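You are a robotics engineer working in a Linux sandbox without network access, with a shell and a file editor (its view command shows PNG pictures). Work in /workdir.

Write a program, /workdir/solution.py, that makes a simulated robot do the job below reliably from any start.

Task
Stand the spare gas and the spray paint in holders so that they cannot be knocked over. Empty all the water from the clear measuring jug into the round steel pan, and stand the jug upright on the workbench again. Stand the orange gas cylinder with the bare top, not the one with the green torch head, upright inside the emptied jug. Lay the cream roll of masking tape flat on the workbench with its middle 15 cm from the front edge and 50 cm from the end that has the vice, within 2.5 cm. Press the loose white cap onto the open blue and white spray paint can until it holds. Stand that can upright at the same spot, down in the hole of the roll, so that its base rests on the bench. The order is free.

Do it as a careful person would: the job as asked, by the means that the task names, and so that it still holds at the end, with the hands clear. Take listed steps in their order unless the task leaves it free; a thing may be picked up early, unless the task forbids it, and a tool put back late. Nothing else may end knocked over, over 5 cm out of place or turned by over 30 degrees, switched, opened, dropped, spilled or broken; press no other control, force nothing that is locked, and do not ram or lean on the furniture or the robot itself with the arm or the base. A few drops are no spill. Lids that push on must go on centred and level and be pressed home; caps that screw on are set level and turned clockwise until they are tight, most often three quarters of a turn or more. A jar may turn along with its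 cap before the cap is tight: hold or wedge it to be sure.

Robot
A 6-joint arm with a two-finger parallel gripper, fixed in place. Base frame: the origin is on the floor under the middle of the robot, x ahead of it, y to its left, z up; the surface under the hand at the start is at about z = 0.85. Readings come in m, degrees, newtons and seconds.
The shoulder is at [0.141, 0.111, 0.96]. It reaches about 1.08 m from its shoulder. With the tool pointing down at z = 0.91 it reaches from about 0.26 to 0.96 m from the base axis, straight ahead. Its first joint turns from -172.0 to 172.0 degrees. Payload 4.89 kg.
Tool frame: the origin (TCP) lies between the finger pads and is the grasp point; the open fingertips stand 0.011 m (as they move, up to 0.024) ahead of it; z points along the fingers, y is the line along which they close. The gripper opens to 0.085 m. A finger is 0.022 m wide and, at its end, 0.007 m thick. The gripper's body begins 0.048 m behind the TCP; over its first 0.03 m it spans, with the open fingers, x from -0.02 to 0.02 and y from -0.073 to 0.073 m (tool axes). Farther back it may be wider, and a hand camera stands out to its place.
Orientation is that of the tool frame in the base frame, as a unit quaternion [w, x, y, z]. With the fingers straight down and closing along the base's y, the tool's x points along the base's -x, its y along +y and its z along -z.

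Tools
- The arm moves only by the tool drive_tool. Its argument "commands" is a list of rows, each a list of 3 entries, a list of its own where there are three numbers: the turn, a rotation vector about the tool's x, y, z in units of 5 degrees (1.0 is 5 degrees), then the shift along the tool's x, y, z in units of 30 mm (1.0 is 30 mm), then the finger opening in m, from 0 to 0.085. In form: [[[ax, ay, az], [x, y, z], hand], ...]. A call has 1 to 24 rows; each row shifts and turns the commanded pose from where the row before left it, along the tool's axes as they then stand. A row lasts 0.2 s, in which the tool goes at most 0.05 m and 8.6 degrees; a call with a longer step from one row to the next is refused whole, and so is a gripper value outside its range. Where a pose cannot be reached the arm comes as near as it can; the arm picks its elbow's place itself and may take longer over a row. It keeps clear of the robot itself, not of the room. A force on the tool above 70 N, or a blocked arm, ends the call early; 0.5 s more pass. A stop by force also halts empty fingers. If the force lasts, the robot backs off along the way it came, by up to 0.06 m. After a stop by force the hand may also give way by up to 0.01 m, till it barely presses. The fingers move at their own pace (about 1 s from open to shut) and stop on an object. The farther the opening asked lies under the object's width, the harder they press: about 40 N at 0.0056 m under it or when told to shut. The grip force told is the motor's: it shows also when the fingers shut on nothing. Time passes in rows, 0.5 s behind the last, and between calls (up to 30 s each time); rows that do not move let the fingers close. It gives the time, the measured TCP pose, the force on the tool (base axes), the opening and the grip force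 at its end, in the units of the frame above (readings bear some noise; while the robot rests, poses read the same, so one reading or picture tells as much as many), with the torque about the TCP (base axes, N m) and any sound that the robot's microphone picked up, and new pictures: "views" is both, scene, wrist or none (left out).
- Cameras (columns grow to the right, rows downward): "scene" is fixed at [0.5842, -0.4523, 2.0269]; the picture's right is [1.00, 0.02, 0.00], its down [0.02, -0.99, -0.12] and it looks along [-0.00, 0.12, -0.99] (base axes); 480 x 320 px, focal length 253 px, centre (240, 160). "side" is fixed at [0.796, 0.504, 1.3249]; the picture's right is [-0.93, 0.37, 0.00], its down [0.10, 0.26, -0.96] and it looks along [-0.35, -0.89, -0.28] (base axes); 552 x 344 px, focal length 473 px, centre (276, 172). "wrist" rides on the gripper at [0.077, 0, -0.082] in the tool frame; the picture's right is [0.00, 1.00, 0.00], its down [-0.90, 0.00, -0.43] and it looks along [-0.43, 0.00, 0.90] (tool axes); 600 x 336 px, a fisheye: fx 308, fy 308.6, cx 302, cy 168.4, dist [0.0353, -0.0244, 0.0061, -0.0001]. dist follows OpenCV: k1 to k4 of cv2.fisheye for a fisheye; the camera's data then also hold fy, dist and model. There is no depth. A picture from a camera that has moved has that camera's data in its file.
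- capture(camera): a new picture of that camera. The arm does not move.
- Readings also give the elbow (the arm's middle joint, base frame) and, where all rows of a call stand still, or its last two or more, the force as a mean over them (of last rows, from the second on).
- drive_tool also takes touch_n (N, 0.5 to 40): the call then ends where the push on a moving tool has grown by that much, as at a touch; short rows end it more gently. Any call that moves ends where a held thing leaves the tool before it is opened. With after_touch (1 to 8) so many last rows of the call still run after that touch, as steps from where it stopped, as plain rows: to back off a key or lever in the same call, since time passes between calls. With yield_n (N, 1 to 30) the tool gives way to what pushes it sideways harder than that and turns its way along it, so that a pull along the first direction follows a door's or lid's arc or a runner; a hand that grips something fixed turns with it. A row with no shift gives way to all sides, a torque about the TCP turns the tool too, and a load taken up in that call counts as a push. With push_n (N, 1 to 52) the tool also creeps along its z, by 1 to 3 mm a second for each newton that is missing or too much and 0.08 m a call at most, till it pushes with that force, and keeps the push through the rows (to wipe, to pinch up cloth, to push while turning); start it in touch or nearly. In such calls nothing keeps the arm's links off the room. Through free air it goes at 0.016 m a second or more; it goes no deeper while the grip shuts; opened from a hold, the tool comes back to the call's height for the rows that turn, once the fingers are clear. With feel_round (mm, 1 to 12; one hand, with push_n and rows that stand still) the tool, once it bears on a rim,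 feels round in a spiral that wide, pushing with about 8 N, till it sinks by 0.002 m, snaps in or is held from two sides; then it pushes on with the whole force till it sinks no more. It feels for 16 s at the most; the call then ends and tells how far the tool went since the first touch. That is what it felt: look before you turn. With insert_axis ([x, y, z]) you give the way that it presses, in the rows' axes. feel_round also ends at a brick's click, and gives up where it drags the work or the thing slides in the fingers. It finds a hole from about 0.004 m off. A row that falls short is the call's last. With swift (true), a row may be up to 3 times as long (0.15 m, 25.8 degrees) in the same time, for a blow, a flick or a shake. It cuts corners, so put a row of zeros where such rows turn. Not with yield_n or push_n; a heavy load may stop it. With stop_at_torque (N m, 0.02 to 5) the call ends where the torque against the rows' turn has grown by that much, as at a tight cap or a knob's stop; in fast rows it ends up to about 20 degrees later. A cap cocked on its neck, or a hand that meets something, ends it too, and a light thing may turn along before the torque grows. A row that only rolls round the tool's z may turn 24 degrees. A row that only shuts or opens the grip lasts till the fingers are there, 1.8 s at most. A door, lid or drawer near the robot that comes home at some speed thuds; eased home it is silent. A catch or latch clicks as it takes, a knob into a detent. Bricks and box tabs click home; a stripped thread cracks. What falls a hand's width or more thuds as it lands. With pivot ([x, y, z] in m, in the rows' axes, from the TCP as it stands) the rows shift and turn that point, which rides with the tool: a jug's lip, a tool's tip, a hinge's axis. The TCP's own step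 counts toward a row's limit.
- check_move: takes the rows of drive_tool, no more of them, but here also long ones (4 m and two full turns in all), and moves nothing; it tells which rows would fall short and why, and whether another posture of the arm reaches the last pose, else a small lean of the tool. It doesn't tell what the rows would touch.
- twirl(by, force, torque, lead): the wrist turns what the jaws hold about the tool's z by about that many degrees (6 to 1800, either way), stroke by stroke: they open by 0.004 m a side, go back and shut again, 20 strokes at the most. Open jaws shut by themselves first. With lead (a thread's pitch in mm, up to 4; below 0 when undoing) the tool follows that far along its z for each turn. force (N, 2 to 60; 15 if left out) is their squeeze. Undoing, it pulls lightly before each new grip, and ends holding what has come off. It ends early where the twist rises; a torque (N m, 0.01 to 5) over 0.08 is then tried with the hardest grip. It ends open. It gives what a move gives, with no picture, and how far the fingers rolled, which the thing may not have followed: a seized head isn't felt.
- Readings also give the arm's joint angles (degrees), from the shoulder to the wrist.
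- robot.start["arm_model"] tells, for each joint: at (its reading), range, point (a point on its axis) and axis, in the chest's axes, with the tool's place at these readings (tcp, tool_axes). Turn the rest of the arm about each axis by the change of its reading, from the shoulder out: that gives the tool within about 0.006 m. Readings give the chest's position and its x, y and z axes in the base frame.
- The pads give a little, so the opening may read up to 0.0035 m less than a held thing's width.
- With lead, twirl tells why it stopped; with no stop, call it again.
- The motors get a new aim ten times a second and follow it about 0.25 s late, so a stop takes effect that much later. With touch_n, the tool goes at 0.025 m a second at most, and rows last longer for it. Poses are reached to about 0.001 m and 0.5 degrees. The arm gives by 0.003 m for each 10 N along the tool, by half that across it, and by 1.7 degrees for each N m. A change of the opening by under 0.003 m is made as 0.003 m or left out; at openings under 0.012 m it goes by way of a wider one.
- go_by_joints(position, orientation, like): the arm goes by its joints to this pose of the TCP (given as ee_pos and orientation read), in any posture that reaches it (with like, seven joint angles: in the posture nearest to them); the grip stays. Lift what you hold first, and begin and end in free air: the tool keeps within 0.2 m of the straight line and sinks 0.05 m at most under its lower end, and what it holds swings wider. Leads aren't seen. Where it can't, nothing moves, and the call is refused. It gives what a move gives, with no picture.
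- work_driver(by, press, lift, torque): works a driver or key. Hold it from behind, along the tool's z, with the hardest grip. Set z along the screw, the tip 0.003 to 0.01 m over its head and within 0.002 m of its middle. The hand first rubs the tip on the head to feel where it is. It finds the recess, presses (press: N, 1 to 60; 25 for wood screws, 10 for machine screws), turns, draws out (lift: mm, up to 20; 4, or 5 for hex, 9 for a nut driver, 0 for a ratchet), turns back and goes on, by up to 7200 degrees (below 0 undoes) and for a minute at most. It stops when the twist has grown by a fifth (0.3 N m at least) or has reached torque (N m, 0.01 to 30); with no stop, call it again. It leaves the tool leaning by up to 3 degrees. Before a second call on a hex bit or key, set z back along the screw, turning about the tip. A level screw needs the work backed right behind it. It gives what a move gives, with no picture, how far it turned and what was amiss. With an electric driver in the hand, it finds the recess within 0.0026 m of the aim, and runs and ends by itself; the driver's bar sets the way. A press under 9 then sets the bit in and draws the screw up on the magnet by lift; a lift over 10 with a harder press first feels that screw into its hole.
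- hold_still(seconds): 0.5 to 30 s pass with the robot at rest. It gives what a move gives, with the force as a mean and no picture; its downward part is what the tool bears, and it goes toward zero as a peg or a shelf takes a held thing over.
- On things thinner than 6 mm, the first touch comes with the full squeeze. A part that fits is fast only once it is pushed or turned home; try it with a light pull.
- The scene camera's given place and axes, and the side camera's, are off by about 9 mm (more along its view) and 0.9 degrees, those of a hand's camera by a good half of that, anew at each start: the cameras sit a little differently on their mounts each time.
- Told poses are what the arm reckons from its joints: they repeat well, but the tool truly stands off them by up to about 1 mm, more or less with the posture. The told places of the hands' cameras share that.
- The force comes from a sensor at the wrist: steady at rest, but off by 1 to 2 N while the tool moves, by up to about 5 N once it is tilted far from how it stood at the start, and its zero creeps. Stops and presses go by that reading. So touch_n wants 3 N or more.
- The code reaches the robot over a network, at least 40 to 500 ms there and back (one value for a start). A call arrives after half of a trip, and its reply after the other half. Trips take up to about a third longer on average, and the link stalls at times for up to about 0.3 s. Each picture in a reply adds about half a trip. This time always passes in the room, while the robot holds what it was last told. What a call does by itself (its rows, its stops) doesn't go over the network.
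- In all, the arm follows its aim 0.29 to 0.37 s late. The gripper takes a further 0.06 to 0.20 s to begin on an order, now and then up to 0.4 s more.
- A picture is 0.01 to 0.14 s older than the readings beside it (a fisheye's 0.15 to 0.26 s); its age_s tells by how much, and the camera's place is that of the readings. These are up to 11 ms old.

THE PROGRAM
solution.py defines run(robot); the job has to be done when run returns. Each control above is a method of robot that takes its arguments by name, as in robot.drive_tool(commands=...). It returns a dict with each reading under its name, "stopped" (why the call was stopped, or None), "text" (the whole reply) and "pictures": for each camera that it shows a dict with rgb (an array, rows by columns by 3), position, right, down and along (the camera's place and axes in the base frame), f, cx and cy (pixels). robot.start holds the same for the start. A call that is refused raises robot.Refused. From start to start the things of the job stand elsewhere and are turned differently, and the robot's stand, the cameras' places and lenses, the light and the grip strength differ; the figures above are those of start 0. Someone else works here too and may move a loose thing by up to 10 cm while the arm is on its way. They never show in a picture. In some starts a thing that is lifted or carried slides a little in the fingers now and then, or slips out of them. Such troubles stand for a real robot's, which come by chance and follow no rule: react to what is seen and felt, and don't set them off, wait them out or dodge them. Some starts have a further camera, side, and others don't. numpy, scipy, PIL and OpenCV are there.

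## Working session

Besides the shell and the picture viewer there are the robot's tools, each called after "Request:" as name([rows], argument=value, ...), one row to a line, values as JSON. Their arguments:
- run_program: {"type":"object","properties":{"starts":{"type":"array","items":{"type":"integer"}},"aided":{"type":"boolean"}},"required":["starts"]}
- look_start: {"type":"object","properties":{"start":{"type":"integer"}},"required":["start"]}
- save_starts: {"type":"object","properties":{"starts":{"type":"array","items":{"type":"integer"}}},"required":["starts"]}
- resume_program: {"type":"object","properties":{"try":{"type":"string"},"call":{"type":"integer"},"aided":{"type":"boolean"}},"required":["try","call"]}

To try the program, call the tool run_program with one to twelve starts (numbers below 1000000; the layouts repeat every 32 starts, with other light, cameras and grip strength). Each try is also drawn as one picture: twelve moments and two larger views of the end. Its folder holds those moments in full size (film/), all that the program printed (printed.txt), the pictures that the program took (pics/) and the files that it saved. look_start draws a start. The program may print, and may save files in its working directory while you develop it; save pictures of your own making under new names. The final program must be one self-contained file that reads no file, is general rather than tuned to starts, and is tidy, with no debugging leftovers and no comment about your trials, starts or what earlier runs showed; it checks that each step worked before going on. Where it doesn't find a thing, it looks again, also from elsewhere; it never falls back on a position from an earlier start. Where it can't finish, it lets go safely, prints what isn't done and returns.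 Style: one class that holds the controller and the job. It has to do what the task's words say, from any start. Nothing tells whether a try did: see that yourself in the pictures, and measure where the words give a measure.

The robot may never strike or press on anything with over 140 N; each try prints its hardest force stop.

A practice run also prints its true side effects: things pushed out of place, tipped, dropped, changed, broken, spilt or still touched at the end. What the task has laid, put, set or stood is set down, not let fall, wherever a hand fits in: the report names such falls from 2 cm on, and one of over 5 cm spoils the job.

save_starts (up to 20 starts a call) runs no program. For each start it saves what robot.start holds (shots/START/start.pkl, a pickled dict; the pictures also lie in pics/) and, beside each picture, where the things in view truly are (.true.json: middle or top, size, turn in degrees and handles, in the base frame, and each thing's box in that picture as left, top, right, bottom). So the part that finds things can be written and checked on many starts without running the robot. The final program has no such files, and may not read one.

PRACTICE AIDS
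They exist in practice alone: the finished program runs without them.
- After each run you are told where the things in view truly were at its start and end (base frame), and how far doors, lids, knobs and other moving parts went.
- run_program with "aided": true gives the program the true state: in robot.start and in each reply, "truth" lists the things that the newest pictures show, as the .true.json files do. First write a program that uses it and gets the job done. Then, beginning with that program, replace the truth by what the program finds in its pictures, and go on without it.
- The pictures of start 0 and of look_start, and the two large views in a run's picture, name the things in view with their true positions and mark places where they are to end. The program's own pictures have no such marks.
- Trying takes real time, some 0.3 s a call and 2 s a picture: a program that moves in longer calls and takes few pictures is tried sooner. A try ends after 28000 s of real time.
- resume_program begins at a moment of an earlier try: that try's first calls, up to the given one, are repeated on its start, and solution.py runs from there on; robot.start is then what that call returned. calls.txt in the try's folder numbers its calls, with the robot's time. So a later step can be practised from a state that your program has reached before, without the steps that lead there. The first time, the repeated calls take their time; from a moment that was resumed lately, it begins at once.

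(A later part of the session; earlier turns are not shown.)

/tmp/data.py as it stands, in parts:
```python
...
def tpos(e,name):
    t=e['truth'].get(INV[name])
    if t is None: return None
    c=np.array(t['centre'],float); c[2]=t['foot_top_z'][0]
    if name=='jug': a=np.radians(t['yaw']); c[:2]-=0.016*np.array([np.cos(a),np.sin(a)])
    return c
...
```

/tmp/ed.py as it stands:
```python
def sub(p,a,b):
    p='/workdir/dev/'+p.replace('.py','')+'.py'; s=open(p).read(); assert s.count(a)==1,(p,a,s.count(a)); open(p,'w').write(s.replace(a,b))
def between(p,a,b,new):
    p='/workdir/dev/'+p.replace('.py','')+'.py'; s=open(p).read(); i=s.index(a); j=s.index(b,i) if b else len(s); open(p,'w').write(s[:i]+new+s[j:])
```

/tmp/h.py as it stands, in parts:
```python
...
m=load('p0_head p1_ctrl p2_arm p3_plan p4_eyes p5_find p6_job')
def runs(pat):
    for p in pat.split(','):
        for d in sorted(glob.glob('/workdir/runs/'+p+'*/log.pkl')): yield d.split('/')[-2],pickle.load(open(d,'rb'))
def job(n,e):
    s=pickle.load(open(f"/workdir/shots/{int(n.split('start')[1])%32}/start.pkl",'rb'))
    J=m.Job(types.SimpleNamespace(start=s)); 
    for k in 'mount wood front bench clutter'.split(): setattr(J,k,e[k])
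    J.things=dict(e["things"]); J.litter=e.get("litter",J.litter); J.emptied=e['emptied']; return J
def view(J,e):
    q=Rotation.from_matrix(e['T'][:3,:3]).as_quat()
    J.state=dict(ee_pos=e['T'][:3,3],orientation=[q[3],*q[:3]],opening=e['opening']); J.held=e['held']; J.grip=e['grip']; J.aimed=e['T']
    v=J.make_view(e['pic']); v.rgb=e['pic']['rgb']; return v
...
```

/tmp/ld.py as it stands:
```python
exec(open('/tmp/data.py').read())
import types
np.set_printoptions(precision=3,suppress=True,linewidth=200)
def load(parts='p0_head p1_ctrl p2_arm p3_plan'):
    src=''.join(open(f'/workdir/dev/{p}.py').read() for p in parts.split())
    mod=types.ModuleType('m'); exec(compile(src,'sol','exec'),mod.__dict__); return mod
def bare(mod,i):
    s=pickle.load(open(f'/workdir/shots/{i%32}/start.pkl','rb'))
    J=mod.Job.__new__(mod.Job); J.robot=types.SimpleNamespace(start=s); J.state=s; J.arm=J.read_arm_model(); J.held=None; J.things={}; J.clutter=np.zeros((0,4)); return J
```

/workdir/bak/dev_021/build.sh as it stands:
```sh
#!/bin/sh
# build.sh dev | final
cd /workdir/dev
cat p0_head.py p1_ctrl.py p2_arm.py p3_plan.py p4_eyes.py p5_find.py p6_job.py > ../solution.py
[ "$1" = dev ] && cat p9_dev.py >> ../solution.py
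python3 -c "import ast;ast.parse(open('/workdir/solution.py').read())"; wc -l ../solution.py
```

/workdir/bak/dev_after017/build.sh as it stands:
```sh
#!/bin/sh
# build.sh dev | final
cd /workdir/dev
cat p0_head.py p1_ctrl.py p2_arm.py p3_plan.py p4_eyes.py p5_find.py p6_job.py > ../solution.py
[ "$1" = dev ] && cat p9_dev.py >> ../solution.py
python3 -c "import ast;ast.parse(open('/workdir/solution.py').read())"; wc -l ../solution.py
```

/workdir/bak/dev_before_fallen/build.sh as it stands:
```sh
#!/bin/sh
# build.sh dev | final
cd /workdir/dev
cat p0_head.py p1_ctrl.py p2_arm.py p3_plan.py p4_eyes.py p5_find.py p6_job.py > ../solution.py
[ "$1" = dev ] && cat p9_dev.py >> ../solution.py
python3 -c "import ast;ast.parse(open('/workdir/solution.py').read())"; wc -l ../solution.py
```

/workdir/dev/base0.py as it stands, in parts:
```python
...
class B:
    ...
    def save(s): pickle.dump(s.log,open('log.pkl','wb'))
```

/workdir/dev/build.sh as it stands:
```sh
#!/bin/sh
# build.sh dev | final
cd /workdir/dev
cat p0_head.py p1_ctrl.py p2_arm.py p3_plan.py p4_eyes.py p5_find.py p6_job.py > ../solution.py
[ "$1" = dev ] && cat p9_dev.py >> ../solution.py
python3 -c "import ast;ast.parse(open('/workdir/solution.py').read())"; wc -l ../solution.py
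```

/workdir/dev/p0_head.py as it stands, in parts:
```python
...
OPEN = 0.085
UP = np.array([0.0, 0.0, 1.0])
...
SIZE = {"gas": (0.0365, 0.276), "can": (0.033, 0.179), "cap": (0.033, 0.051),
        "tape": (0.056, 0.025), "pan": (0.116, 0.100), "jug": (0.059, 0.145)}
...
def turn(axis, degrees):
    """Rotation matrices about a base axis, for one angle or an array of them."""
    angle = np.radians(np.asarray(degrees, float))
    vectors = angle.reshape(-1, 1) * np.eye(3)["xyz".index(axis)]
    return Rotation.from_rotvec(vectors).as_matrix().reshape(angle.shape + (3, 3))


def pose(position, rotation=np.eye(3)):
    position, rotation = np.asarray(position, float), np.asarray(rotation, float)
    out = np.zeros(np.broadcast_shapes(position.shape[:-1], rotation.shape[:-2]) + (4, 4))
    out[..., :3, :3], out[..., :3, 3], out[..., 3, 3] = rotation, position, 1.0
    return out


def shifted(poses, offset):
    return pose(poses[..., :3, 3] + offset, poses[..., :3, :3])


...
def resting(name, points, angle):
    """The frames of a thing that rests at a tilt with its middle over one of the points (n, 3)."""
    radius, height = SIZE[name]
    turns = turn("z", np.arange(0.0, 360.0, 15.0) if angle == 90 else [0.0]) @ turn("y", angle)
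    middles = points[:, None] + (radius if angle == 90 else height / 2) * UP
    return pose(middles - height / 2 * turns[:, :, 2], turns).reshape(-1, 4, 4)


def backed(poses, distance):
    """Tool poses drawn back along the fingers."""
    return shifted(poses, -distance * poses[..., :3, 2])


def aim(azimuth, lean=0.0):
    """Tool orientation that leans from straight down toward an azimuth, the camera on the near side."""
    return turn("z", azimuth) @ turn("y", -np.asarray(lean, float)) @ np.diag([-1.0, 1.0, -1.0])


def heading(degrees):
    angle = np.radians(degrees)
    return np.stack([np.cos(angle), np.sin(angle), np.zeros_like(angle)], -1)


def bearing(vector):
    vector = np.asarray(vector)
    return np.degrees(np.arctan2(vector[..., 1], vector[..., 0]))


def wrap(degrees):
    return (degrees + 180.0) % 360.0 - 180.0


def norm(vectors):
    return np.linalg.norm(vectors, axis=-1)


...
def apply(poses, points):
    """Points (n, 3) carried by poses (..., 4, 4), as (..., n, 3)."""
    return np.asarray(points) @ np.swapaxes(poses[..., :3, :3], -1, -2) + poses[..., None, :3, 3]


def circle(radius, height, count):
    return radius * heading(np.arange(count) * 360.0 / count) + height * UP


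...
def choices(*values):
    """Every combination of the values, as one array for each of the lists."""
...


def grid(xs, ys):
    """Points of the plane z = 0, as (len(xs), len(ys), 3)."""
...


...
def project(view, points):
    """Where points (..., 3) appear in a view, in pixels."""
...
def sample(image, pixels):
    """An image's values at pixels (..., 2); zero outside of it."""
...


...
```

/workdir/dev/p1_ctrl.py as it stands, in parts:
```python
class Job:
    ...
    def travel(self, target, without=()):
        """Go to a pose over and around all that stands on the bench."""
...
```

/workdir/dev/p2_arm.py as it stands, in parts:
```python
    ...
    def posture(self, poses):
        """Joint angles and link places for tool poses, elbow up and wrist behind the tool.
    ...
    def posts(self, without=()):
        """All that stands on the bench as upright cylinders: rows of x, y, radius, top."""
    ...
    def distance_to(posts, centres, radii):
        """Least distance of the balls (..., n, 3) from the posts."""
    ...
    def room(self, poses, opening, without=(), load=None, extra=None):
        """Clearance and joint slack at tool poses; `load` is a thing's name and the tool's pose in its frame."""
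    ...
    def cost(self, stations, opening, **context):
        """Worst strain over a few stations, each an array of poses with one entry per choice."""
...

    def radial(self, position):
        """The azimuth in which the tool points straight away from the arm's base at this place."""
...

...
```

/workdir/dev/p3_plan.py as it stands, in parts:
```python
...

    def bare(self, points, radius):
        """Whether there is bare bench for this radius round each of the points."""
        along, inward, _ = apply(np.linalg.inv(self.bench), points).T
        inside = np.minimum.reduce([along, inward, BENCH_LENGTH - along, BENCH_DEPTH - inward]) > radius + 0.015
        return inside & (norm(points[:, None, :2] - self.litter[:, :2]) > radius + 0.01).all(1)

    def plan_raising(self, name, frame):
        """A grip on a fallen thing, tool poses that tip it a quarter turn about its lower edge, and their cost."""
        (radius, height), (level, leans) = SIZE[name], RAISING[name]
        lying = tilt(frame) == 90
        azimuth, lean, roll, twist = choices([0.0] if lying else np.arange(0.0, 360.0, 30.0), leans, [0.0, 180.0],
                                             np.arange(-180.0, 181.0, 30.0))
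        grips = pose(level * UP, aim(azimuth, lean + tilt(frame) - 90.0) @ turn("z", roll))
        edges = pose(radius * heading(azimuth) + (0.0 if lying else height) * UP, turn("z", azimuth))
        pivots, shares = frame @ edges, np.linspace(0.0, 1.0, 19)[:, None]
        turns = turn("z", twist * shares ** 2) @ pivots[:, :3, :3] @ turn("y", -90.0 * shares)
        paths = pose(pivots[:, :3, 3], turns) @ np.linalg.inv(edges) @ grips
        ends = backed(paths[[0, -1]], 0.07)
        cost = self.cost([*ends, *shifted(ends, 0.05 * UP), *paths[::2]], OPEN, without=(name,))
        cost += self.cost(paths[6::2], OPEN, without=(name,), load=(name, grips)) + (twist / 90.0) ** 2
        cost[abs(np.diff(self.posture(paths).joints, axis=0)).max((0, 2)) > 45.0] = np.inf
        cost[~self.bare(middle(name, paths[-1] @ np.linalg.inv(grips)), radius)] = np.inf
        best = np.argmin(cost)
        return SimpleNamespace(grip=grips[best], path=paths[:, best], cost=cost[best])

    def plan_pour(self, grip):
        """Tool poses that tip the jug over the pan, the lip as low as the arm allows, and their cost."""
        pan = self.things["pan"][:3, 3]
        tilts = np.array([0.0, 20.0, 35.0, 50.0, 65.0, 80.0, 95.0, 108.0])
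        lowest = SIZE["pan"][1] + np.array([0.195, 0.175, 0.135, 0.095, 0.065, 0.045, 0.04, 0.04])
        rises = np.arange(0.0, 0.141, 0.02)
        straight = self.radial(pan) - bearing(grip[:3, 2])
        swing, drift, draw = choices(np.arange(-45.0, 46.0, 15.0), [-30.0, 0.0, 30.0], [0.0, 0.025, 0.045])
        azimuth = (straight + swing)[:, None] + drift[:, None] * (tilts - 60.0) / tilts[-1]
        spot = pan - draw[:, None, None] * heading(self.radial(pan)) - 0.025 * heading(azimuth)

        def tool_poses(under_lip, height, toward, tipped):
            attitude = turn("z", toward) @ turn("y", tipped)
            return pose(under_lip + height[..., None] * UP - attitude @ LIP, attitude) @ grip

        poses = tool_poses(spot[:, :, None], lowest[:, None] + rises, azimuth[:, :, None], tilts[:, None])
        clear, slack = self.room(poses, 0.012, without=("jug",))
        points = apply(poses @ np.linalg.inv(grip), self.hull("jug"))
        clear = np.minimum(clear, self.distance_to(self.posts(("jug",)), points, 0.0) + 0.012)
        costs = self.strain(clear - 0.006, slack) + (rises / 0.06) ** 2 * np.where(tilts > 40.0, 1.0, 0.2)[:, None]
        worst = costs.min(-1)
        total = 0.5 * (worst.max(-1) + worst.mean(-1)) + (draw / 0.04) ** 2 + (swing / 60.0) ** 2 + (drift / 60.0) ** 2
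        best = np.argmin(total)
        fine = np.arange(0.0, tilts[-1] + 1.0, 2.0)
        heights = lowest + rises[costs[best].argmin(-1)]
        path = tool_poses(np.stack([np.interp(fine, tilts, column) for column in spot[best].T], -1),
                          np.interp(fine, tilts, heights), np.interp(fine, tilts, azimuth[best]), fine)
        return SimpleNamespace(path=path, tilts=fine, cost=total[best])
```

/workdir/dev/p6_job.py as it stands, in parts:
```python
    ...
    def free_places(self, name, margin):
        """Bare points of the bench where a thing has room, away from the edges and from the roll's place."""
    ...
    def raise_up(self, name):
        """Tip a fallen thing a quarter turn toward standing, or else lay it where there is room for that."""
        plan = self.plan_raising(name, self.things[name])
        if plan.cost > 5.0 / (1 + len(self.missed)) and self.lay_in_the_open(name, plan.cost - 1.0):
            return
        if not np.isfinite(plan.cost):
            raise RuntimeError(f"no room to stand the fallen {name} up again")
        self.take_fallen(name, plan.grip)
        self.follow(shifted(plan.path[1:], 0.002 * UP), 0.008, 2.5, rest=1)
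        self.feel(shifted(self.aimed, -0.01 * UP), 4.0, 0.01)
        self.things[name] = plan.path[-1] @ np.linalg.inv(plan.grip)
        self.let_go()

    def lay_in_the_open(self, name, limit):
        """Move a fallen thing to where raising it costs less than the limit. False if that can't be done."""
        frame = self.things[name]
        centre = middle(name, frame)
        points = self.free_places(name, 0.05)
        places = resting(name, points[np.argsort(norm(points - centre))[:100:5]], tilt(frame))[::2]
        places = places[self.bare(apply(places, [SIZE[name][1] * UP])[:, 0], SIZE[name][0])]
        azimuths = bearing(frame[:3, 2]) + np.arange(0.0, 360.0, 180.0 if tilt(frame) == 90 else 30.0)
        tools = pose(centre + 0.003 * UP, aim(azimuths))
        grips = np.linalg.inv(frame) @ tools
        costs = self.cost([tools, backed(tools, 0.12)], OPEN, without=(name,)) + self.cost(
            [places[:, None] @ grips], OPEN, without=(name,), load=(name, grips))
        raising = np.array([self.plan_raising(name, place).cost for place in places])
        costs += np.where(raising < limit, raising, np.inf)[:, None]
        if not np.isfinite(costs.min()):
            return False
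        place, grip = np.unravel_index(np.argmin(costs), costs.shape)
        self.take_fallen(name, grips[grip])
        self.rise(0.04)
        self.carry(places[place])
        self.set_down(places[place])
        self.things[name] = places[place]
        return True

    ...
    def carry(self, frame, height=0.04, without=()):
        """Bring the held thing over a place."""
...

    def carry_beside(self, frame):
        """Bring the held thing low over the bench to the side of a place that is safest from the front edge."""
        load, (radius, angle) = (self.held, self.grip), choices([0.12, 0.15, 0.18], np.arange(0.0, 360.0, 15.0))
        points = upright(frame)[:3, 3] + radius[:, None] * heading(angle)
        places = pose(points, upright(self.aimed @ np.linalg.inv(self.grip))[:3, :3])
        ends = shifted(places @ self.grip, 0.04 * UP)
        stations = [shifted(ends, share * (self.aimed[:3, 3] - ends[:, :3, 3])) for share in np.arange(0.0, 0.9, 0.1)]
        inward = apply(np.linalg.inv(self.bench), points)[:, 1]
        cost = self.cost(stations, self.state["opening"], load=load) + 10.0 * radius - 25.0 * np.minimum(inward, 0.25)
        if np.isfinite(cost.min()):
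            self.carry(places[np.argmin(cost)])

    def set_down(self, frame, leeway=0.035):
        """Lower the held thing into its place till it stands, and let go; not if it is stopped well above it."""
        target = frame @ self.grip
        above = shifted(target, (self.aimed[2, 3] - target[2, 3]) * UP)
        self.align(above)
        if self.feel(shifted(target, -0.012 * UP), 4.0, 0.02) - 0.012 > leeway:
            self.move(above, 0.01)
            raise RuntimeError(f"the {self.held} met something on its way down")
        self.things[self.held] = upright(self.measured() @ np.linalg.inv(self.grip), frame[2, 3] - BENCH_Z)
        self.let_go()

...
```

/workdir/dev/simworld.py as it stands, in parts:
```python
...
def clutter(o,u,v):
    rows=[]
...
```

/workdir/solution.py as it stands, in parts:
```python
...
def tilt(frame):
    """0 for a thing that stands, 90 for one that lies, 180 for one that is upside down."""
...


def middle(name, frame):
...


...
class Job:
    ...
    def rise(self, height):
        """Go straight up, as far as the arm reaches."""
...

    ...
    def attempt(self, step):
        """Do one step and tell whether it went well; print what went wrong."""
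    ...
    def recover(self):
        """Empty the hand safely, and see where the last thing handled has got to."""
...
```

```bash
cd /workdir; cat > /tmp/b1.py <<'E'
exec(open('/tmp/h.py').read())
from PIL import Image
W=Image.new('RGB',(1440,536))
for j,s in enumerate(('036_start500','036_start532')):
    (n,L),=list(runs(s))
    for i,k in enumerate((2,4,6)): W.paste(Image.fromarray(L[k]['pic']['rgb']).resize((480,268)),(480*i,268*j))
    J=job(n,L[8]); V=[view(J,e) for e in L[2:8]]
    P=m.apply(J.front,m.grid(np.arange(-.4,.6,.01),np.arange(.05,.7,.01))).reshape(-1,3)
    def col(P):
        return np.concatenate([m.sample(v.rgb.astype(np.float32),m.project(v,P))[m.sample(v.seen,m.project(v,P))>.99] for v in V])
    print(n,'wood',np.percentile(col(P),[10,50,90],axis=0).round().tolist())
    for name,r,h in (('tape',.047,.025),('cap',.015,.051),('pan',.05,.01),('jug',.03,.02),('can',.02,.16),('gas',.025,.245)):
        print('  ',name,np.median(col(tpos(L[7],name)+m.circle(r,h,24)),0).round(),end='')
    print()
W.save('/workdir/v/m0.png')
E
python3 /tmp/b1.py
```

```text
036_start500 wood [[226.0, 198.0, 184.0], [255.0, 254.0, 240.0], [255.0, 255.0, 255.0]]
   tape [255. 255. 255.]   cap [255. 255. 255.]   pan [244. 236. 240.]   jug [254. 254. 253.]   can [254. 248. 245.]   gas [254. 198. 123.]
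036_start532 wood [[116.0, 102.0, 96.0], [172.0, 142.0, 133.0], [200.0, 170.0, 160.0]]
   tape [236. 242. 232.]   cap [218. 229. 240.]   pan [134. 134. 141.]   jug [154. 152. 153.]   can [141. 129. 129.]   gas [196.  97.  61.]
```

View /workdir/v/m0.png

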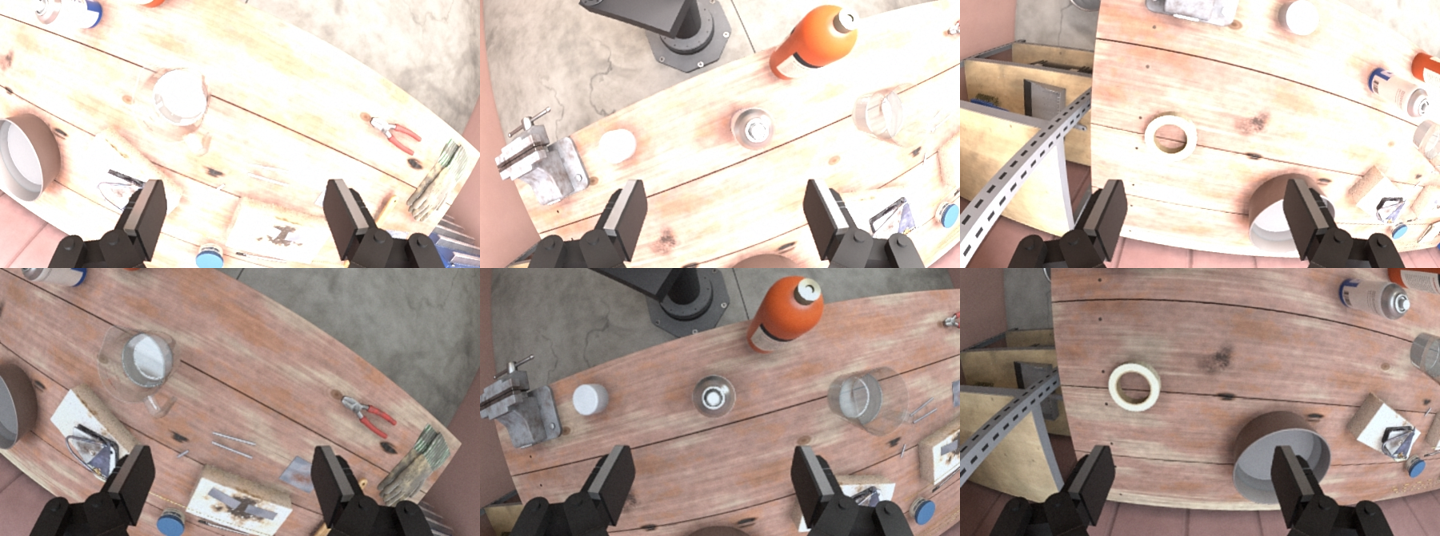

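```bash
cd /workdir && dev/build.sh dev && cat >> solution.py <<'E'


def rig(job, robot):
    def go():
        job.upset = job.emptied = True
        job.rise(0.1)
        job.attempt(job.survey)
        plan0, lay0, take0 = job.plan_raising, job.lay_in_the_open, job.take_fallen
        def lay(name, limit):
            r = lay0(name, limit); print("LAY", limit, r); return r
        def take(name, grip):
            T = job.things[name] @ grip
            print("TAKE", tilt(job.things[name]), T[:3, 3].round(3), T[:3, 2].round(2), "inward", apply(np.linalg.inv(job.bench), middle(name, job.things[name])[None]).round(3))
            take0(name, grip); print("  opening", job.state["opening"])
        job.lay_in_the_open, job.take_fallen = lay, take
        for _ in range(3):
            if job.attempt(job.press_cap): break
            job.recover()
    job.run = go
E
```

```text
1486 ../solution.py
```

Request:
resume_program(try="024_start333", call=163, aided=true)

```text
start 333: the program ran to its end; ended at 669 s after 72 calls; force stops 0; side effects: none; picture: runs/037_start333/film.png
truly, at the start (base frame, m): measuring jug middle [0.577, -0.235, 0.922], turned 180.0 degrees; quench pan middle [0.738, -0.72, 0.9], turned 154.0 degrees; workbench top top [0.884, -0.389, 0.85], turned -135.0 degrees; gas cylinder middle [0.734, -0.11, 0.988], turned 96.0 degrees; masking tape middle [0.434, -0.835, 0.862], turned 50.0 degrees; spray can middle [0.469, -0.364, 0.939], turned 103.0 degrees; lid middle [0.283, -0.523, 0.876], turned -135.0 degrees
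truly, at the end (base frame, m): measuring jug middle [0.616, -0.266, 0.922], turned 64.0 degrees; quench pan middle [0.738, -0.72, 0.9], turned 154.0 degrees; workbench top top [0.884, -0.389, 0.85], turned -135.0 degrees; gas cylinder middle [0.612, -0.279, 0.992], turned 96.0 degrees; masking tape middle [0.424, -0.496, 0.862], turned 166.0 degrees; spray can middle [0.423, -0.496, 0.939], turned 73.0 degrees; lid middle [0.271, -0.5, 0.883], turned -180.0 degrees; vice jaw middle [0.099, -0.622, 0.92], slid to 0.0 (shut 0.0, open 0.08); vice screw bar middle [0.046, -0.569, 0.896], turned to 0.0 degrees (shut 0.0, open 200.0)
truly, parts that move: vice jaw slides from 0 (shut) to 80 (open) mm: 0 at the start, 0 to 0 on the way, 0 at the end; vice screw bar turns from 0 (shut) to 200 (open) degrees: 0 at the start, 0 to 0 on the way, 0 at the end
```

```bash
cd /workdir && D=$(ls -dt runs/*start333* | head -1); echo $D; grep -v -E "survey" $D/out.txt | cut -c1-160 | head -30
```

```text
runs/037_start333
   [10] 476.6 locate/press_cap cap [0.2806, -0.5441, 0.901] e1.55 c0.68 FALLEN180 err 1.1 TILT 180
   [12] 486.0 locate/press_cap cap [0.2806, -0.5441, 0.901] e1.63 c0.75 FALLEN180 err 1.1 TILT 180
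TAKE 180 [ 0.281 -0.544  0.878] [ 0.  0. -1.] inward [[0.365 0.083 0.025]]
  opening 0.0649
      SLIP cap 513.4 [ 0.281 -0.543  1.001] ['follow', 'travel', 'carry', 'lay_in_the_open', 'lay', 'raise_up']
Trouble: the cap slipped out of the fingers
   [13] 521.5 locate cap [0.2937, -0.5549, 0.901] e1.38 c0.65 FALLEN180 err 0.9 TILT 180
   [15] 530.8 locate cap [0.2937, -0.5545, 0.901] e1.58 c0.73 FALLEN180 err 0.6 TILT 180
TAKE 180 [ 0.294 -0.554  0.875] [-0.35  0.61 -0.71] inward [[0.367 0.099 0.025]]
  opening 0.0656
      feel cap short 0.0087 [3.0, -1.0, -0.2]
   [17] 572.8 locate cap [0.2708, -0.4753, 0.883] e1.74 c0.84 FALLEN90 err 0.8 TILT 90
LAY inf False
Trouble: no room to stand the fallen cap up again
   [19] 597.0 locate/press_cap cap [0.2708, -0.4753, 0.883] e1.71 c0.85 FALLEN90 err 0.8 TILT 90
LAY inf False
Trouble: no room to stand the fallen cap up again
   [21] 621.9 locate cap [0.2708, -0.4757, 0.883] e1.70 c0.81 FALLEN90 err 1.2 TILT 90
LAY inf False
Trouble: no room to stand the fallen cap up again
   [23] 645.2 locate/press_cap cap [0.2708, -0.4757, 0.883] e1.70 c0.75 FALLEN90 err 1.2 TILT 90
LAY inf False
Trouble: no room to stand the fallen cap up again
   [25] 669.1 locate cap [0.2708, -0.4757, 0.883] e1.69 c0.81 FALLEN90 err 1.2 TILT 90
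LAY inf False
Trouble: no room to stand the fallen cap up again
spot [ 0.4237 -0.4963] posts 17 cpu 121
```

```bash
cd /workdir; cat > /tmp/c1.py <<'E'
exec(open('/tmp/h.py').read())
(n,L),=list(runs('037_start333'))
J=job(n,L[20]); view(J,L[20]); name='cap'; frame=J.things[name]; centre=m.middle(name,frame)
B=np.linalg.inv(J.bench)
print('cap',m.apply(B,centre[None]),m.bearing(frame[:3,2]),{k:m.apply(B,v[None,:3,3])[0,:2].round(2).tolist() for k,v in J.things.items()})
az=m.bearing(frame[:3,2])+np.array([0,180.]); tools=m.pose(centre+.003*m.UP,m.aim(az))
print(J.room(tools,.085,without=(name,)),J.room(m.backed(tools,.12),.085,without=(name,)),J.posture(tools).joints)
near=J.clutter[m.norm(J.clutter[:,:2]-centre[:2])<.3]; print(np.c_[m.apply(B,np.c_[near[:,:2],near[:,3]])[:,:2],near[:,2]])
points=J.free_places(name,.05); print(len(points),m.apply(B,points[np.argsort(m.norm(points-centre))[:100:5]])[:,:2].round(2).tolist())
E
python3 /tmp/c1.py
```

```text
cap [[0.389 0.045 0.033]] -89.99999999999999 {'pan': [0.56, 0.53], 'gas': [0.79, 0.13], 'tape': [0.5, 0.15], 'cap': [0.41, 0.03], 'can': [0.5, 0.15]}
(array([0.037, 0.025]), array([28.777, -0.41 ])) (array([0.04, 0.04]), array([30.339, -0.41 ])) [[ -81.41    16.036  111.825  127.862   90.       8.59 ]
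 [ -81.41    16.036  111.825  127.862   90.    -171.41 ]]
[[ 0.175 -0.025  0.11 ]
 [ 0.135  0.085  0.07 ]
 [ 0.205  0.085  0.07 ]
 [ 0.255 -0.105  0.03 ]]
90 [[0.3, 0.21], [0.33, 0.27], [0.36, 0.3], [0.39, 0.33], [0.66, 0.24], [0.69, 0.24], [0.66, 0.33], [0.75, 0.27], [0.78, 0.3], [0.84, 0.27], [0.87, 0.27], [0.93, 0.15], [0.93, 0.24], [0.96, 0.21], [0.99, 0.18], [1.02, 0.18], [1.05, 0.18], [1.11, 0.12]]
```

```bash
cd /workdir && cat >> /tmp/c1.py <<'E'
places=m.resting(name,points[np.argsort(m.norm(points-centre))[:100:5]],90)[::2]
n0=len(places); places=places[J.bare(m.apply(places,[m.SIZE[name][1]*m.UP])[:,0],.033)]
grips=np.linalg.inv(frame)@tools
c1=J.cost([tools,m.backed(tools,.12)],.085,without=(name,))
c2=J.cost([places[:,None]@grips],.085,without=(name,),load=(name,grips))
r=np.array([J.plan_raising(name,p).cost for p in places])
print(n0,len(places),c1,np.isfinite(c2).sum(0),np.isfinite(r).sum(),np.sort(r)[:5])
print('both',(np.isfinite(c2[:,0])&np.isfinite(r)).sum())
ax=m.wrap(m.bearing(places[:,:3,2])-J.radial(places[:,:3,3]))
for a in range(-180,180,45):
    k=(ax>=a)&(ax<a+45); print(a,k.sum(),np.sort(r[k])[:3],np.isfinite(c2[k]).sum(0))
E
python3 /tmp/c1.py | tail -10
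```

```text
216 216 [0.256   inf] [27 27] 11 [1.594 2.477 2.499 3.337 4.103]
both 0
-180 26 [3.337 4.103   inf] [1 0]
-135 28 [inf inf inf] [5 3]
-90 26 [2.477 5.772 8.888] [6 8]
-45 28 [inf inf inf] [0 0]
0 25 [inf inf inf] [8 9]
45 28 [inf inf inf] [2 2]
90 26 [1.594 2.499 5.793] [0 0]
135 29 [4.165 4.557   inf] [5 5]
```

```bash
cd /workdir && cat >> /tmp/c1.py <<'E'
cl,sl=J.room(places@grips[0],.085,without=(name,),load=(name,grips[0]))
print('XX',cl.reshape(18,12).max(1),sl.reshape(18,12).max(1).round())
print(np.c_[m.apply(B,np.c_[J.clutter[:,:2],J.clutter[:,3]])[:,:2],J.clutter[:,2]].round(2).tolist())
print((places@grips[0])[:3,:3,2:])
E
python3 /tmp/c1.py | sed -n '/XX/,$p' | cut -c1-400
```

```text
XX [0.038 0.038 0.042 0.047 0.013 0.018 0.008 0.017 0.012 0.005 0.006 0.047 0.033 0.047 0.047 0.047 0.047 0.041] [47. 55. 58. 60. 42. 42. 52. 49. 56. 54. 56. 43. 52. 49. 47. 50. 52. 55.]
[[0.18, -0.03, 0.11], [1.66, 0.08, 0.08], [0.14, 0.08, 0.07], [0.21, 0.08, 0.07], [0.84, 0.48, 0.07], [0.91, 0.49, 0.07], [1.34, 0.3, 0.06], [0.1, -0.11, 0.03], [0.26, -0.11, 0.03], [0.96, 0.54, 0.03], [1.39, 0.34, 0.03], [1.4, 0.28, 0.03], [1.4, 0.31, 0.03], [1.6, 0.14, 0.03], [1.64, 0.16, 0.03], [1.67, 0.16, 0.03], [1.73, 0.05, 0.03]]
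[[[ 0.     0.325]
  [ 0.866 -0.683]
  [-0.5    0.884]]

 [[-0.433  0.326]
  [ 0.75  -0.682]
  [-0.5    0.884]]

 [[-0.75   0.327]
  [ 0.433 -0.681]
  [-0.5    0.884]]]
```

```bash
cd /workdir && cp -r dev bak/dev_036 && python3 - <<'E'
exec(open('/tmp/ed.py').read())
sub('p3_plan','''    def bare(self, points, radius):''','''    def from_front(self, points):
        """How far points lie from the bench's front edge."""
        return (points - self.bench[:3, 3]) @ self.bench[:3, 1]

    def bare(self, points, radius):''')
between('p3_plan','''        ends = backed(paths[[0, -1]], 0.07)''','''    def plan_pour''','''        ends = backed(paths[[0, -1]], 0.07)
        cost = self.cost([*ends, *shifted(ends, 0.05 * UP), *paths[::2]], OPEN, without=(name,))
        cost += self.cost(paths[6::2], OPEN, without=(name,), load=(name, grips)) + (twist / 90.0) ** 2
        cost[abs(np.diff(self.posture(paths).joints, axis=0)).max((0, 2)) > 45.0] = np.inf
        tipped = paths[-1] @ np.linalg.inv(grips) @ pose(np.zeros(3), turn("z", azimuth))
        cost += 30.0 * np.maximum(0.0, 0.2 - self.from_front(middle(name, tipped)))
        cost[~self.bare(middle(name, tipped), radius)] = np.inf
        best = np.argmin(cost)
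        return SimpleNamespace(grip=grips[best], path=paths[:, best], tipped=tipped[best], cost=cost[best])

''')
sub('p6_job','self.things[name] = plan.path[-1] @ np.linalg.inv(plan.grip)','self.things[name] = plan.tipped')
sub('p6_job','''        costs += np.where(raising < limit, raising, np.inf)[:, None]
''','''        costs += (np.where(raising < limit, raising, np.inf) + 5.0 * norm(places[:, :3, 3] - centre))[:, None]
''')
sub('p6_job','''        self.rise(0.04)
        self.carry(places[place])
''','''        self.rise(0.04)
        if self.from_front(centre) < 0.15:
            self.carry_beside(frame)
        self.carry(places[place])
''')
between('p6_job','''    def carry_beside(''','''    def set_down(''','''    def carry_beside(self, frame):
        """Bring the held thing, as low as it is, to the side of a place that is safest from the front edge."""
        radius, angle = choices([0.12, 0.15, 0.18], np.arange(0.0, 360.0, 15.0))
        points = frame[:3, 3] + radius[:, None] * heading(angle)
        offsets = (points - (self.aimed @ np.linalg.inv(self.grip))[:3, 3]) * [1.0, 1.0, 0.0]
        stations = [shifted(self.aimed, share * offsets) for share in np.linspace(0.2, 1.0, 9)]
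        cost = self.cost(stations, self.state["opening"], load=(self.held, self.grip))
        cost += 10.0 * radius - 25.0 * np.minimum(self.from_front(points), 0.25)
        if np.isfinite(cost.min()):
            self.travel(stations[-1][np.argmin(cost)])

''')
E
cat > /tmp/c2.py <<'E'
exec(open('/tmp/h.py').read())
import collections
rng=np.random.default_rng(0); C=collections.Counter(); T=[]
for n,L in list(runs('030'))[:5]+list(runs('037')):
    e=[e for e in L if 'press_cap' in e['tag']][0]
    for trial in range(8):
        J=job(n,e); view(J,e); J.held=None; name='cap'
        while True:
            p=m.apply(J.bench,[[rng.uniform(.3,.72),rng.uniform(.035,.3),0]])
            if J.distance_to(J.posts((name,)),p[:,None],.042)[0]>0.005: break
        fr=m.resting(name,p,(90,180)[trial%2]); J.things[name]=fr[rng.integers(len(fr))]
        ev=[]
        def take(name,grip): J.held,J.grip=name,grip; J.aimed=J.things[name]@grip; J.state['opening']=.065
        def follow(path,*a,**k):
            if J.held:
                f=m.middle(name,path@np.linalg.inv(J.grip)); near=J.from_front(f)<.12
                if near.any(): ev.append(float(f[near,2].max()-.88))
            J.aimed=path[-1]
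        def go(): J.held=None
        def down(fr,*a): J.held=None
        J.take_fallen,J.follow,J.let_go,J.set_down,J.feel=take,follow,go,down,lambda *a:0
        t=time.time(); k=0
        try:
            while m.tilt(J.things[name]) and k<6:
                J.raise_up(name); k+=1; f=J.things[name]
                assert m.tilt(f)!=90 or f[2,0]<-.99
            C['ok' if k<6 else 'loop']+=1
        except RuntimeError as x: C[str(x)]+=1; print(n,trial%2,k,m.apply(np.linalg.inv(J.bench),p)[0,:2],x)
        T.append((k,round(max(ev or [0]),2),round(time.time()-t)))
print(C,collections.Counter(t[0] for t in T),sorted(t[1] for t in T)[-6:],max(t[2] for t in T))
E
python3 /tmp/c2.py
```

```text
Still running in the background as job /tmp/bash_jobs.1000/dd187abb279a (pid 10496).
```

```bash
cat /tmp/bash_jobs.1000/dd187abb279a/stdout /tmp/bash_jobs.1000/dd187abb279a/stderr; cd /workdir; cat dev/p9_lay.py
```

```text
030_start407 0 0 [0.718 0.286] no room to stand the fallen cap up again
030_start407 0 0 [0.69  0.292] no room to stand the fallen cap up again
030_start413 0 0 [0.712 0.289] no room to stand the fallen cap up again
030_start413 1 0 [0.709 0.271] no room to stand the fallen cap up again
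030_start413 0 0 [0.645 0.162] no room to stand the fallen cap up again
Counter({'ok': 43, 'no room to stand the fallen cap up again': 5}) Counter({2: 16, 4: 12, 3: 12, 0: 5, 1: 3}) [0.2, 0.2, 0.28, 0.32, 0.32, 0.36] 38

def rig(job, robot):
    """dev only: lay things down on purpose, to practise standing them up"""
    rng = np.random.default_rng(int(abs(robot.start["pictures"]["wrist"]["rgb"].astype(int).sum())) % 100000)
    job.emptied = SKIP_POUR
    todo = set(LAY)
    take0 = job.take
    def lay(name):
        frame, (radius, height), (level, leans) = job.things[name], SIZE[name], RAISING[name]
        first = tilt(frame) == 0
        azimuth, lean, roll, twist = (choices(np.arange(0.0, 360.0, 30.0) if first else [0.0], leans, [0.0, 180.0], np.arange(-180.0, 181.0, 30.0)))
        grips = pose(level * UP, aim(azimuth, lean + tilt(frame)) @ turn("z", roll))
        edges = pose(radius * heading(azimuth) + (0.0 if first else height) * UP, turn("z", azimuth))
        pivots, shares = frame @ edges, np.linspace(0.0, 1.0, 19)[:, None]
        turns = turn("z", twist * (1 - (1 - shares) ** 2)) @ pivots[:, :3, :3] @ turn("y", 90.0 * shares)
        paths = pose(pivots[:, :3, 3], turns) @ np.linalg.inv(edges) @ grips
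        cost = job.cost([backed(paths[0], 0.07), *paths[::2], backed(paths[-1], 0.07)], OPEN, without=(name,)) + job.cost(paths[::2], OPEN, without=(name,), load=(name, grips))
        cost[abs(np.diff(job.posture(paths).joints, axis=0)).max((0, 2)) > 45.0] = np.inf
        end = paths[-1] @ np.linalg.inv(grips)
        cost[((end[:, :3, 3] + height * end[:, :3, 2] - job.front[:3, 3]) @ job.front[:3, 1] < 0.04) | ((end[:, :3, 3] - job.front[:3, 3]) @ job.front[:3, 1] < 0.04)] = np.inf
        best = np.argmin(cost + rng.uniform(0, 6, len(cost)))
        if not np.isfinite(cost[best]): print("      rig: can't lay", name); return False
        tool = grips[best][None]; path = paths[:, best]
        ways = SimpleNamespace(tool=tool, near=backed(tool, 0.07), opening=OPEN, snug=None, width=2 * radius - 0.0015)
        job.opening = OPEN
        job.travel(shifted(frame @ ways.near[0], 0.05 * UP)); job.grasp(name, ways, 0)
        job.follow(shifted(path[1:], 0.002 * UP), 0.008, 2.5, rest=1); job.feel(shifted(job.aimed, -0.01 * UP), 4.0, 0.01)
        job.things[name] = end[best]; job.let_go()
        print("      SLIP(made)", name, job.state["t"], middle(name, end[best]).round(3), tilt(end[best]), "az-radial", round(float(wrap(bearing(end[best][:3, 2]) - job.radial(end[best][:3, 3])))))
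        return True
    def take(name, kind, further):
        if name in todo:
            todo.discard(name); old = job.things[name]
            if lay(name):
                if name == "cap" and rng.uniform() < 0.5: lay(name)
                job.rise(0.1); job.things[name] = old
                raise RuntimeError(f"the {name} slipped out of the fingers")
        return take0(name, kind, further)
    job.take = take
    plan0, forced = job.plan_raising, set()
    def plan_raising(name, frame):
        p = plan0(name, frame)
        if frame is job.things.get(name) and name not in forced:
            forced.add(name)
            if rng.uniform() < 0.6: p.cost = max(p.cost, 6.0)
            print("      rig: raising cost", name, round(p.cost, 1))
        return p
    job.plan_raising = plan_raising
```

```bash
cd /workdir && sed -i 's#end = paths\[-1\] @ np.linalg.inv(grips)$#end = paths[-1] @ np.linalg.inv(grips) @ pose(np.zeros(3), turn("z", azimuth))#; s#rng.uniform() < 0.5: lay#rng.uniform() < 0.7: lay#' dev/p9_lay.py && dev/build.sh dev && cat dev/p9_lay.py >> solution.py && echo 'LAY, SKIP_POUR = ("cap", "can", "gas"), True' >> solution.py
```

```text
1493 ../solution.py
```

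Request:
run_program(starts=[440,442,443,444,465,447], aided=true)

```text
start 440: the program ran to its end; ended at 1443 s after 361 calls; force stops 0; side effects: none; picture: runs/038_start440/film.png
truly, at the start (base frame, m): measuring jug middle [0.552, -0.196, 0.922], turned 57.0 degrees; quench pan middle [0.61, -0.643, 0.9], turned 162.0 degrees; workbench top top [0.813, -0.318, 0.85], turned -135.0 degrees; gas cylinder middle [0.738, -0.136, 0.988], turned -67.0 degrees; masking tape middle [0.318, -0.701, 0.862], turned -41.0 degrees; spray can middle [0.517, -0.422, 0.939], turned -86.0 degrees; lid middle [0.212, -0.453, 0.876], turned -135.0 degrees; vice jaw middle [0.028, -0.551, 0.92], slid to 0.0 (shut 0.0, open 0.08); vice screw bar middle [-0.025, -0.498, 0.896], turned to 0.0 degrees (shut 0.0, open 200.0)
truly, at the end (base frame, m): measuring jug middle [0.552, -0.196, 0.922], turned 57.0 degrees; quench pan middle [0.61, -0.643, 0.9], turned 162.0 degrees; workbench top top [0.813, -0.318, 0.85], turned -135.0 degrees; gas cylinder middle [0.544, -0.211, 0.992], turned -18.0 degrees; masking tape middle [0.354, -0.425, 0.862], turned -26.0 degrees; spray can middle [0.742, -0.113, 0.939], turned -27.0 degrees
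truly, parts that move: vice jaw slides from 0 (shut) to 80 (open) mm: 0 at the start, 0 to 0 on the way, 0 at the end; vice screw bar turns from 0 (shut) to 200 (open) degrees: 0 at the start, 0 to 0 on the way, 0 at the end

start 442: the program ran to its end; ended at 1027 s after 312 calls; force stops 0; side effects: none; picture: runs/038_start442/film.png
truly, at the start (base frame, m): measuring jug middle [0.588, -0.181, 0.922], turned 41.0 degrees; quench pan middle [0.627, -0.699, 0.9], turned 44.0 degrees; workbench top top [0.849, -0.353, 0.85], turned -135.0 degrees; gas cylinder middle [0.839, -0.195, 0.988], turned -28.0 degrees; masking tape middle [0.436, -0.475, 0.862], turned 139.0 degrees; spray can middle [0.443, -0.317, 0.939], turned 125.0 degrees; lid middle [0.248, -0.488, 0.876], turned -135.0 degrees
truly, at the end (base frame, m): measuring jug middle [0.588, -0.181, 0.922], turned 41.0 degrees; quench pan middle [0.627, -0.699, 0.9], turned 44.0 degrees; workbench top top [0.849, -0.353, 0.85], turned -135.0 degrees; gas cylinder middle [0.577, -0.193, 0.992], turned -23.0 degrees; masking tape middle [0.389, -0.46, 0.862], turned 169.0 degrees; spray can middle [0.389, -0.46, 0.939], turned 158.0 degrees
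truly, parts that move: vice jaw slides from 0 (shut) to 80 (open) mm: 0 at the start, 0 to 0 on the way, 0 at the end; vice screw bar turns from 0 (shut) to 200 (open) degrees: 0 at the start, 0 to 0 on the way, 0 at the end

start 443: the program ran to its end; ended at 1110 s after 238 calls; force stops 0; side effects: spray paint tipped; picture: runs/038_start443/film.png
truly, at the start (base frame, m): measuring jug middle [0.518, -0.238, 0.922], turned -37.0 degrees; quench pan middle [0.643, -0.626, 0.9], turned 149.0 degrees; workbench top top [0.849, -0.353, 0.85], turned -135.0 degrees; gas cylinder middle [0.798, -0.232, 0.988], turned -69.0 degrees; masking tape middle [0.292, -0.61, 0.862], turned -145.0 degrees; spray can middle [0.498, -0.4, 0.939], turned -134.0 degrees; vice jaw middle [0.063, -0.587, 0.92], slid to 0.0 (shut 0.0, open 0.08); lid middle [0.248, -0.488, 0.876], turned -135.0 degrees; vice screw bar middle [0.011, -0.534, 0.896], turned to 0.0 degrees (shut 0.0, open 200.0)
truly, at the end (base frame, m): measuring jug middle [0.518, -0.238, 0.922], turned -37.0 degrees; quench pan middle [0.643, -0.626, 0.9], turned 149.0 degrees; workbench top top [0.849, -0.353, 0.85], turned -135.0 degrees; gas cylinder middle [0.508, -0.231, 0.992], turned 36.0 degrees; masking tape middle [0.39, -0.458, 0.862], turned -54.0 degrees; spray can middle [0.613, -0.434, 0.883], turned -99.0 degrees
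truly, parts that move: vice jaw slides from 0 (shut) to 80 (open) mm: 0 at the start, 0 to 0 on the way, 0 at the end; vice screw bar turns from 0 (shut) to 200 (open) degrees: 0 at the start, 0 to 0 on the way, 0 at the end

start 444: the program ran to its end; ended at 854 s after 277 calls; force stops 0; side effects: none; picture: runs/038_start444/film.png
truly, at the start (base frame, m): measuring jug middle [0.599, -0.22, 0.922], turned 137.0 degrees; quench pan middle [0.572, -0.836, 0.9], turned -16.0 degrees; workbench top top [0.849, -0.424, 0.85], turned -135.0 degrees; gas cylinder middle [0.755, -0.101, 0.988], turned 38.0 degrees; masking tape middle [0.471, -0.556, 0.862], turned -58.0 degrees; spray can middle [0.482, -0.382, 0.939], turned 123.0 degrees
truly, at the end (base frame, m): measuring jug middle [0.599, -0.22, 0.922], turned 137.0 degrees; quench pan middle [0.572, -0.836, 0.9], turned -16.0 degrees; workbench top top [0.849, -0.424, 0.85], turned -135.0 degrees; gas cylinder middle [0.61, -0.233, 0.992], turned 75.0 degrees; masking tape middle [0.39, -0.53, 0.862], turned -28.0 degrees; spray can middle [0.391, -0.53, 0.939], turned 8.0 degrees; lid middle [0.391, -0.53, 1.023], turned -135.0 degrees
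truly, parts that move: vice jaw slides from 0 (shut) to 80 (open) mm: 0 at the start, 0 to 0 on the way, 0 at the end; vice screw bar turns from 0 (shut) to 200 (open) degrees: 0 at the start, 0 to 0 on the way, 0 at the end

start 465: the program ran to its end; ended at 855 s after 299 calls; force stops 0; side effects: none; picture: runs/038_start465/film.png
truly, at the start (base frame, m): measuring jug middle [0.546, 0.237, 0.922], turned -82.0 degrees; quench pan middle [0.897, 0.019, 0.9], turned -78.0 degrees; workbench top top [0.7, 0.4, 0.85], turned -90.0 degrees; gas cylinder middle [0.466, 0.435, 0.988], turned -93.0 degrees; masking tape middle [0.617, -0.225, 0.862], turned -83.0 degrees; spray can middle [0.358, 0.344, 0.939], turned 140.0 degrees; lid middle [0.37, -0.12, 0.876], turned -90.0 degrees; vice jaw middle [0.31, -0.32, 0.92], slid to 0.0 (shut 0.0, open 0.08)
truly, at the end (base frame, m): measuring jug middle [0.546, 0.237, 0.922], turned -82.0 degrees; quench pan middle [0.897, 0.019, 0.9], turned -78.0 degrees; workbench top top [0.7, 0.4, 0.85], turned -90.0 degrees; gas cylinder middle [0.546, 0.253, 0.992], turned -64.0 degrees; masking tape middle [0.452, 0.001, 0.862], turned -66.0 degrees; spray can middle [0.453, 0.003, 0.939], turned 178.0 degrees; lid middle [0.453, 0.003, 1.023], turned -138.0 degrees; brazed steel bracket middle [0.754, 0.37, 0.94], turned -90.0 degrees; welding magnet middle [0.766, 0.388, 0.925], turned -90.0 degrees; fire brick middle [0.748, 0.362, 0.882], turned -111.0 degrees
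truly, parts that move: vice jaw slides from 0 (shut) to 80 (open) mm: 0 at the start, 0 to 0 on the way, 0 at the end; vice screw bar turns from 0 (shut) to 200 (open) degrees: 0 at the start, 0 to 0 on the way, 0 at the end

start 447: the program ran to its end; ended at 940 s after 303 calls; force stops 0; side effects: none; picture: runs/038_start447/film.png
truly, at the start (base frame, m): measuring jug middle [0.764, -0.13, 0.922], turned 39.0 degrees; quench pan middle [0.655, -0.673, 0.9], turned -138.0 degrees; workbench top top [0.849, -0.283, 0.85], turned -135.0 degrees; gas cylinder middle [0.484, -0.129, 0.988], turned -112.0 degrees; masking tape middle [0.337, -0.74, 0.862], turned -38.0 degrees; spray can middle [0.562, -0.424, 0.939], turned -128.0 degrees
truly, at the end (base frame, m): measuring jug middle [0.764, -0.13, 0.922], turned 39.0 degrees; quench pan middle [0.655, -0.673, 0.9], turned -138.0 degrees; workbench top top [0.849, -0.283, 0.85], turned -135.0 degrees; gas cylinder middle [0.755, -0.142, 0.992], turned 73.0 degrees; masking tape middle [0.39, -0.389, 0.862], turned -19.0 degrees; spray can middle [0.388, -0.389, 0.939], turned -75.0 degrees; brazed steel bracket middle [0.866, -0.342, 0.94], turned -135.0 degrees; welding magnet middle [0.886, -0.338, 0.925], turned -135.0 degrees
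truly, parts that move: vice jaw slides from 0 (shut) to 80 (open) mm: 0 at the start, 0 to 0 on the way, 0 at the end; vice screw bar turns from 0 (shut) to 200 (open) degrees: 0 at the start, 0 to 0 on the way, 0 at the end
```

```bash
cd /workdir && R=$(ls -d runs/*_start447 | tail -1 | cut -d/ -f2 | cut -c1-3); echo $R; for s in 440 442 443 444 465 447; do echo "== $s: $(tail -2 runs/${R}_start$s/out.txt | head -1)"; grep -E "SLIP|Trouble|NOT FOUND|out of reach|rig: can" runs/${R}_start$s/out.txt | grep -v "slipped out" | cut -c1-110 | tr -s ' ' | head -9; done
```

```text
038
== 440: Not done: stand the can in the roll; press the cap onto the can.
 SLIP(made) gas 107.8 [0.775 0.002 0.886] 90 az-radial 111
 SLIP(made) can 323.9 [ 0.636 -0.405 0.883] 90 az-radial 52
Trouble: the fingers met something on their way to the can
Trouble: the fingers met something on their way to the can
Trouble: the fingers met something on their way to the can
Trouble: the fingers met something on their way to the can
Trouble: the fingers met something on their way to the can
Trouble: the fingers met something on their way to the can
Trouble: the fingers met something on their way to the can
== 442: Not done: press the cap onto the can.
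 SLIP(made) gas 113.5 [ 0.856 -0.026 0.886] 90 az-radial 111
 SLIP(made) can 431.4 [ 0.505 -0.424 0.883] 90 az-radial -4
 SLIP(made) cap 644.1 [ 0.276 -0.539 0.883] 90 az-radial 22
 SLIP(made) cap 683.2 [ 0.318 -0.578 0.876] 180 az-radial 61
Trouble: no free way for the arm
Trouble: no free way for the arm
Trouble: no free way for the arm
Trouble: no free way for the arm
Trouble: no free way for the arm
== 443: Not done: stand the can in the roll; press the cap onto the can.
 SLIP(made) gas 110.1 [ 0.748 -0.144 0.886] 90 az-radial 149
 [13] 120.3 locate gas NOT FOUND
 SLIP gas 182.2 [ 0.823 -0.281 0.883] ['follow', 'raise_up', 'locate', '<lambda>', 'attempt', 'recover']
 [24] 202.1 locate/stand_gas gas NOT FOUND
 SLIP can 414.4 [ 0.505 -0.414 0.876] ['follow', 'lay', 'take', 'take_for', 'stand_can', 'attempt']
Trouble: no room to stand the fallen can up again
Trouble: no room to stand the fallen can up again
Trouble: no room to stand the fallen can up again
Trouble: no room to stand the fallen can up again
== 444: The job is done.
 SLIP(made) gas 108.2 [ 0.791 -0.238 0.886] 90 az-radial -72
 SLIP(made) can 414.6 [ 0.578 -0.456 0.883] 90 az-radial 26
 SLIP(made) cap 635.2 [ 0.277 -0.609 0.883] 90 az-radial 23
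== 465: The job is done.
 SLIP(made) gas 109.7 [0.416 0.586 0.886] 90 az-radial 85
 SLIP(made) can 394.7 [0.387 0.418 0.883] 90 az-radial 62
 SLIP can 455.6 [0.453 0.44 0.935] ['follow', 'travel', 'carry_beside', 'lay_in_the_open', 'raise_up', '
 rig: can't lay cap
 SLIP cap 592.2 [ 0.499 -0.161 1.051] ['follow', 'travel', 'carry', 'press_cap', 'attempt', 'run']
 [44] 600.2 locate cap NOT FOUND
 SLIP cap 757.5 [ 0.59 -0.335 0.895] ['follow', 'travel', 'carry_beside', 'press_cap', 'attempt', 'run'
== 447: The job is done.
 SLIP(made) gas 108.5 [ 0.433 -0.28 0.886] 90 az-radial -83
 SLIP(made) can 444.5 [ 0.589 -0.351 0.883] 90 az-radial 141
 SLIP can 492.9 [ 0.587 -0.462 0.875] ['follow', 'raise_up', 'locate', '<lambda>', 'attempt', 'recover']
 SLIP(made) cap 634.4 [ 0.277 -0.469 0.883] 90 az-radial 21
 SLIP(made) cap 669.9 [ 0.306 -0.52 0.876] 180 az-radial 37
```

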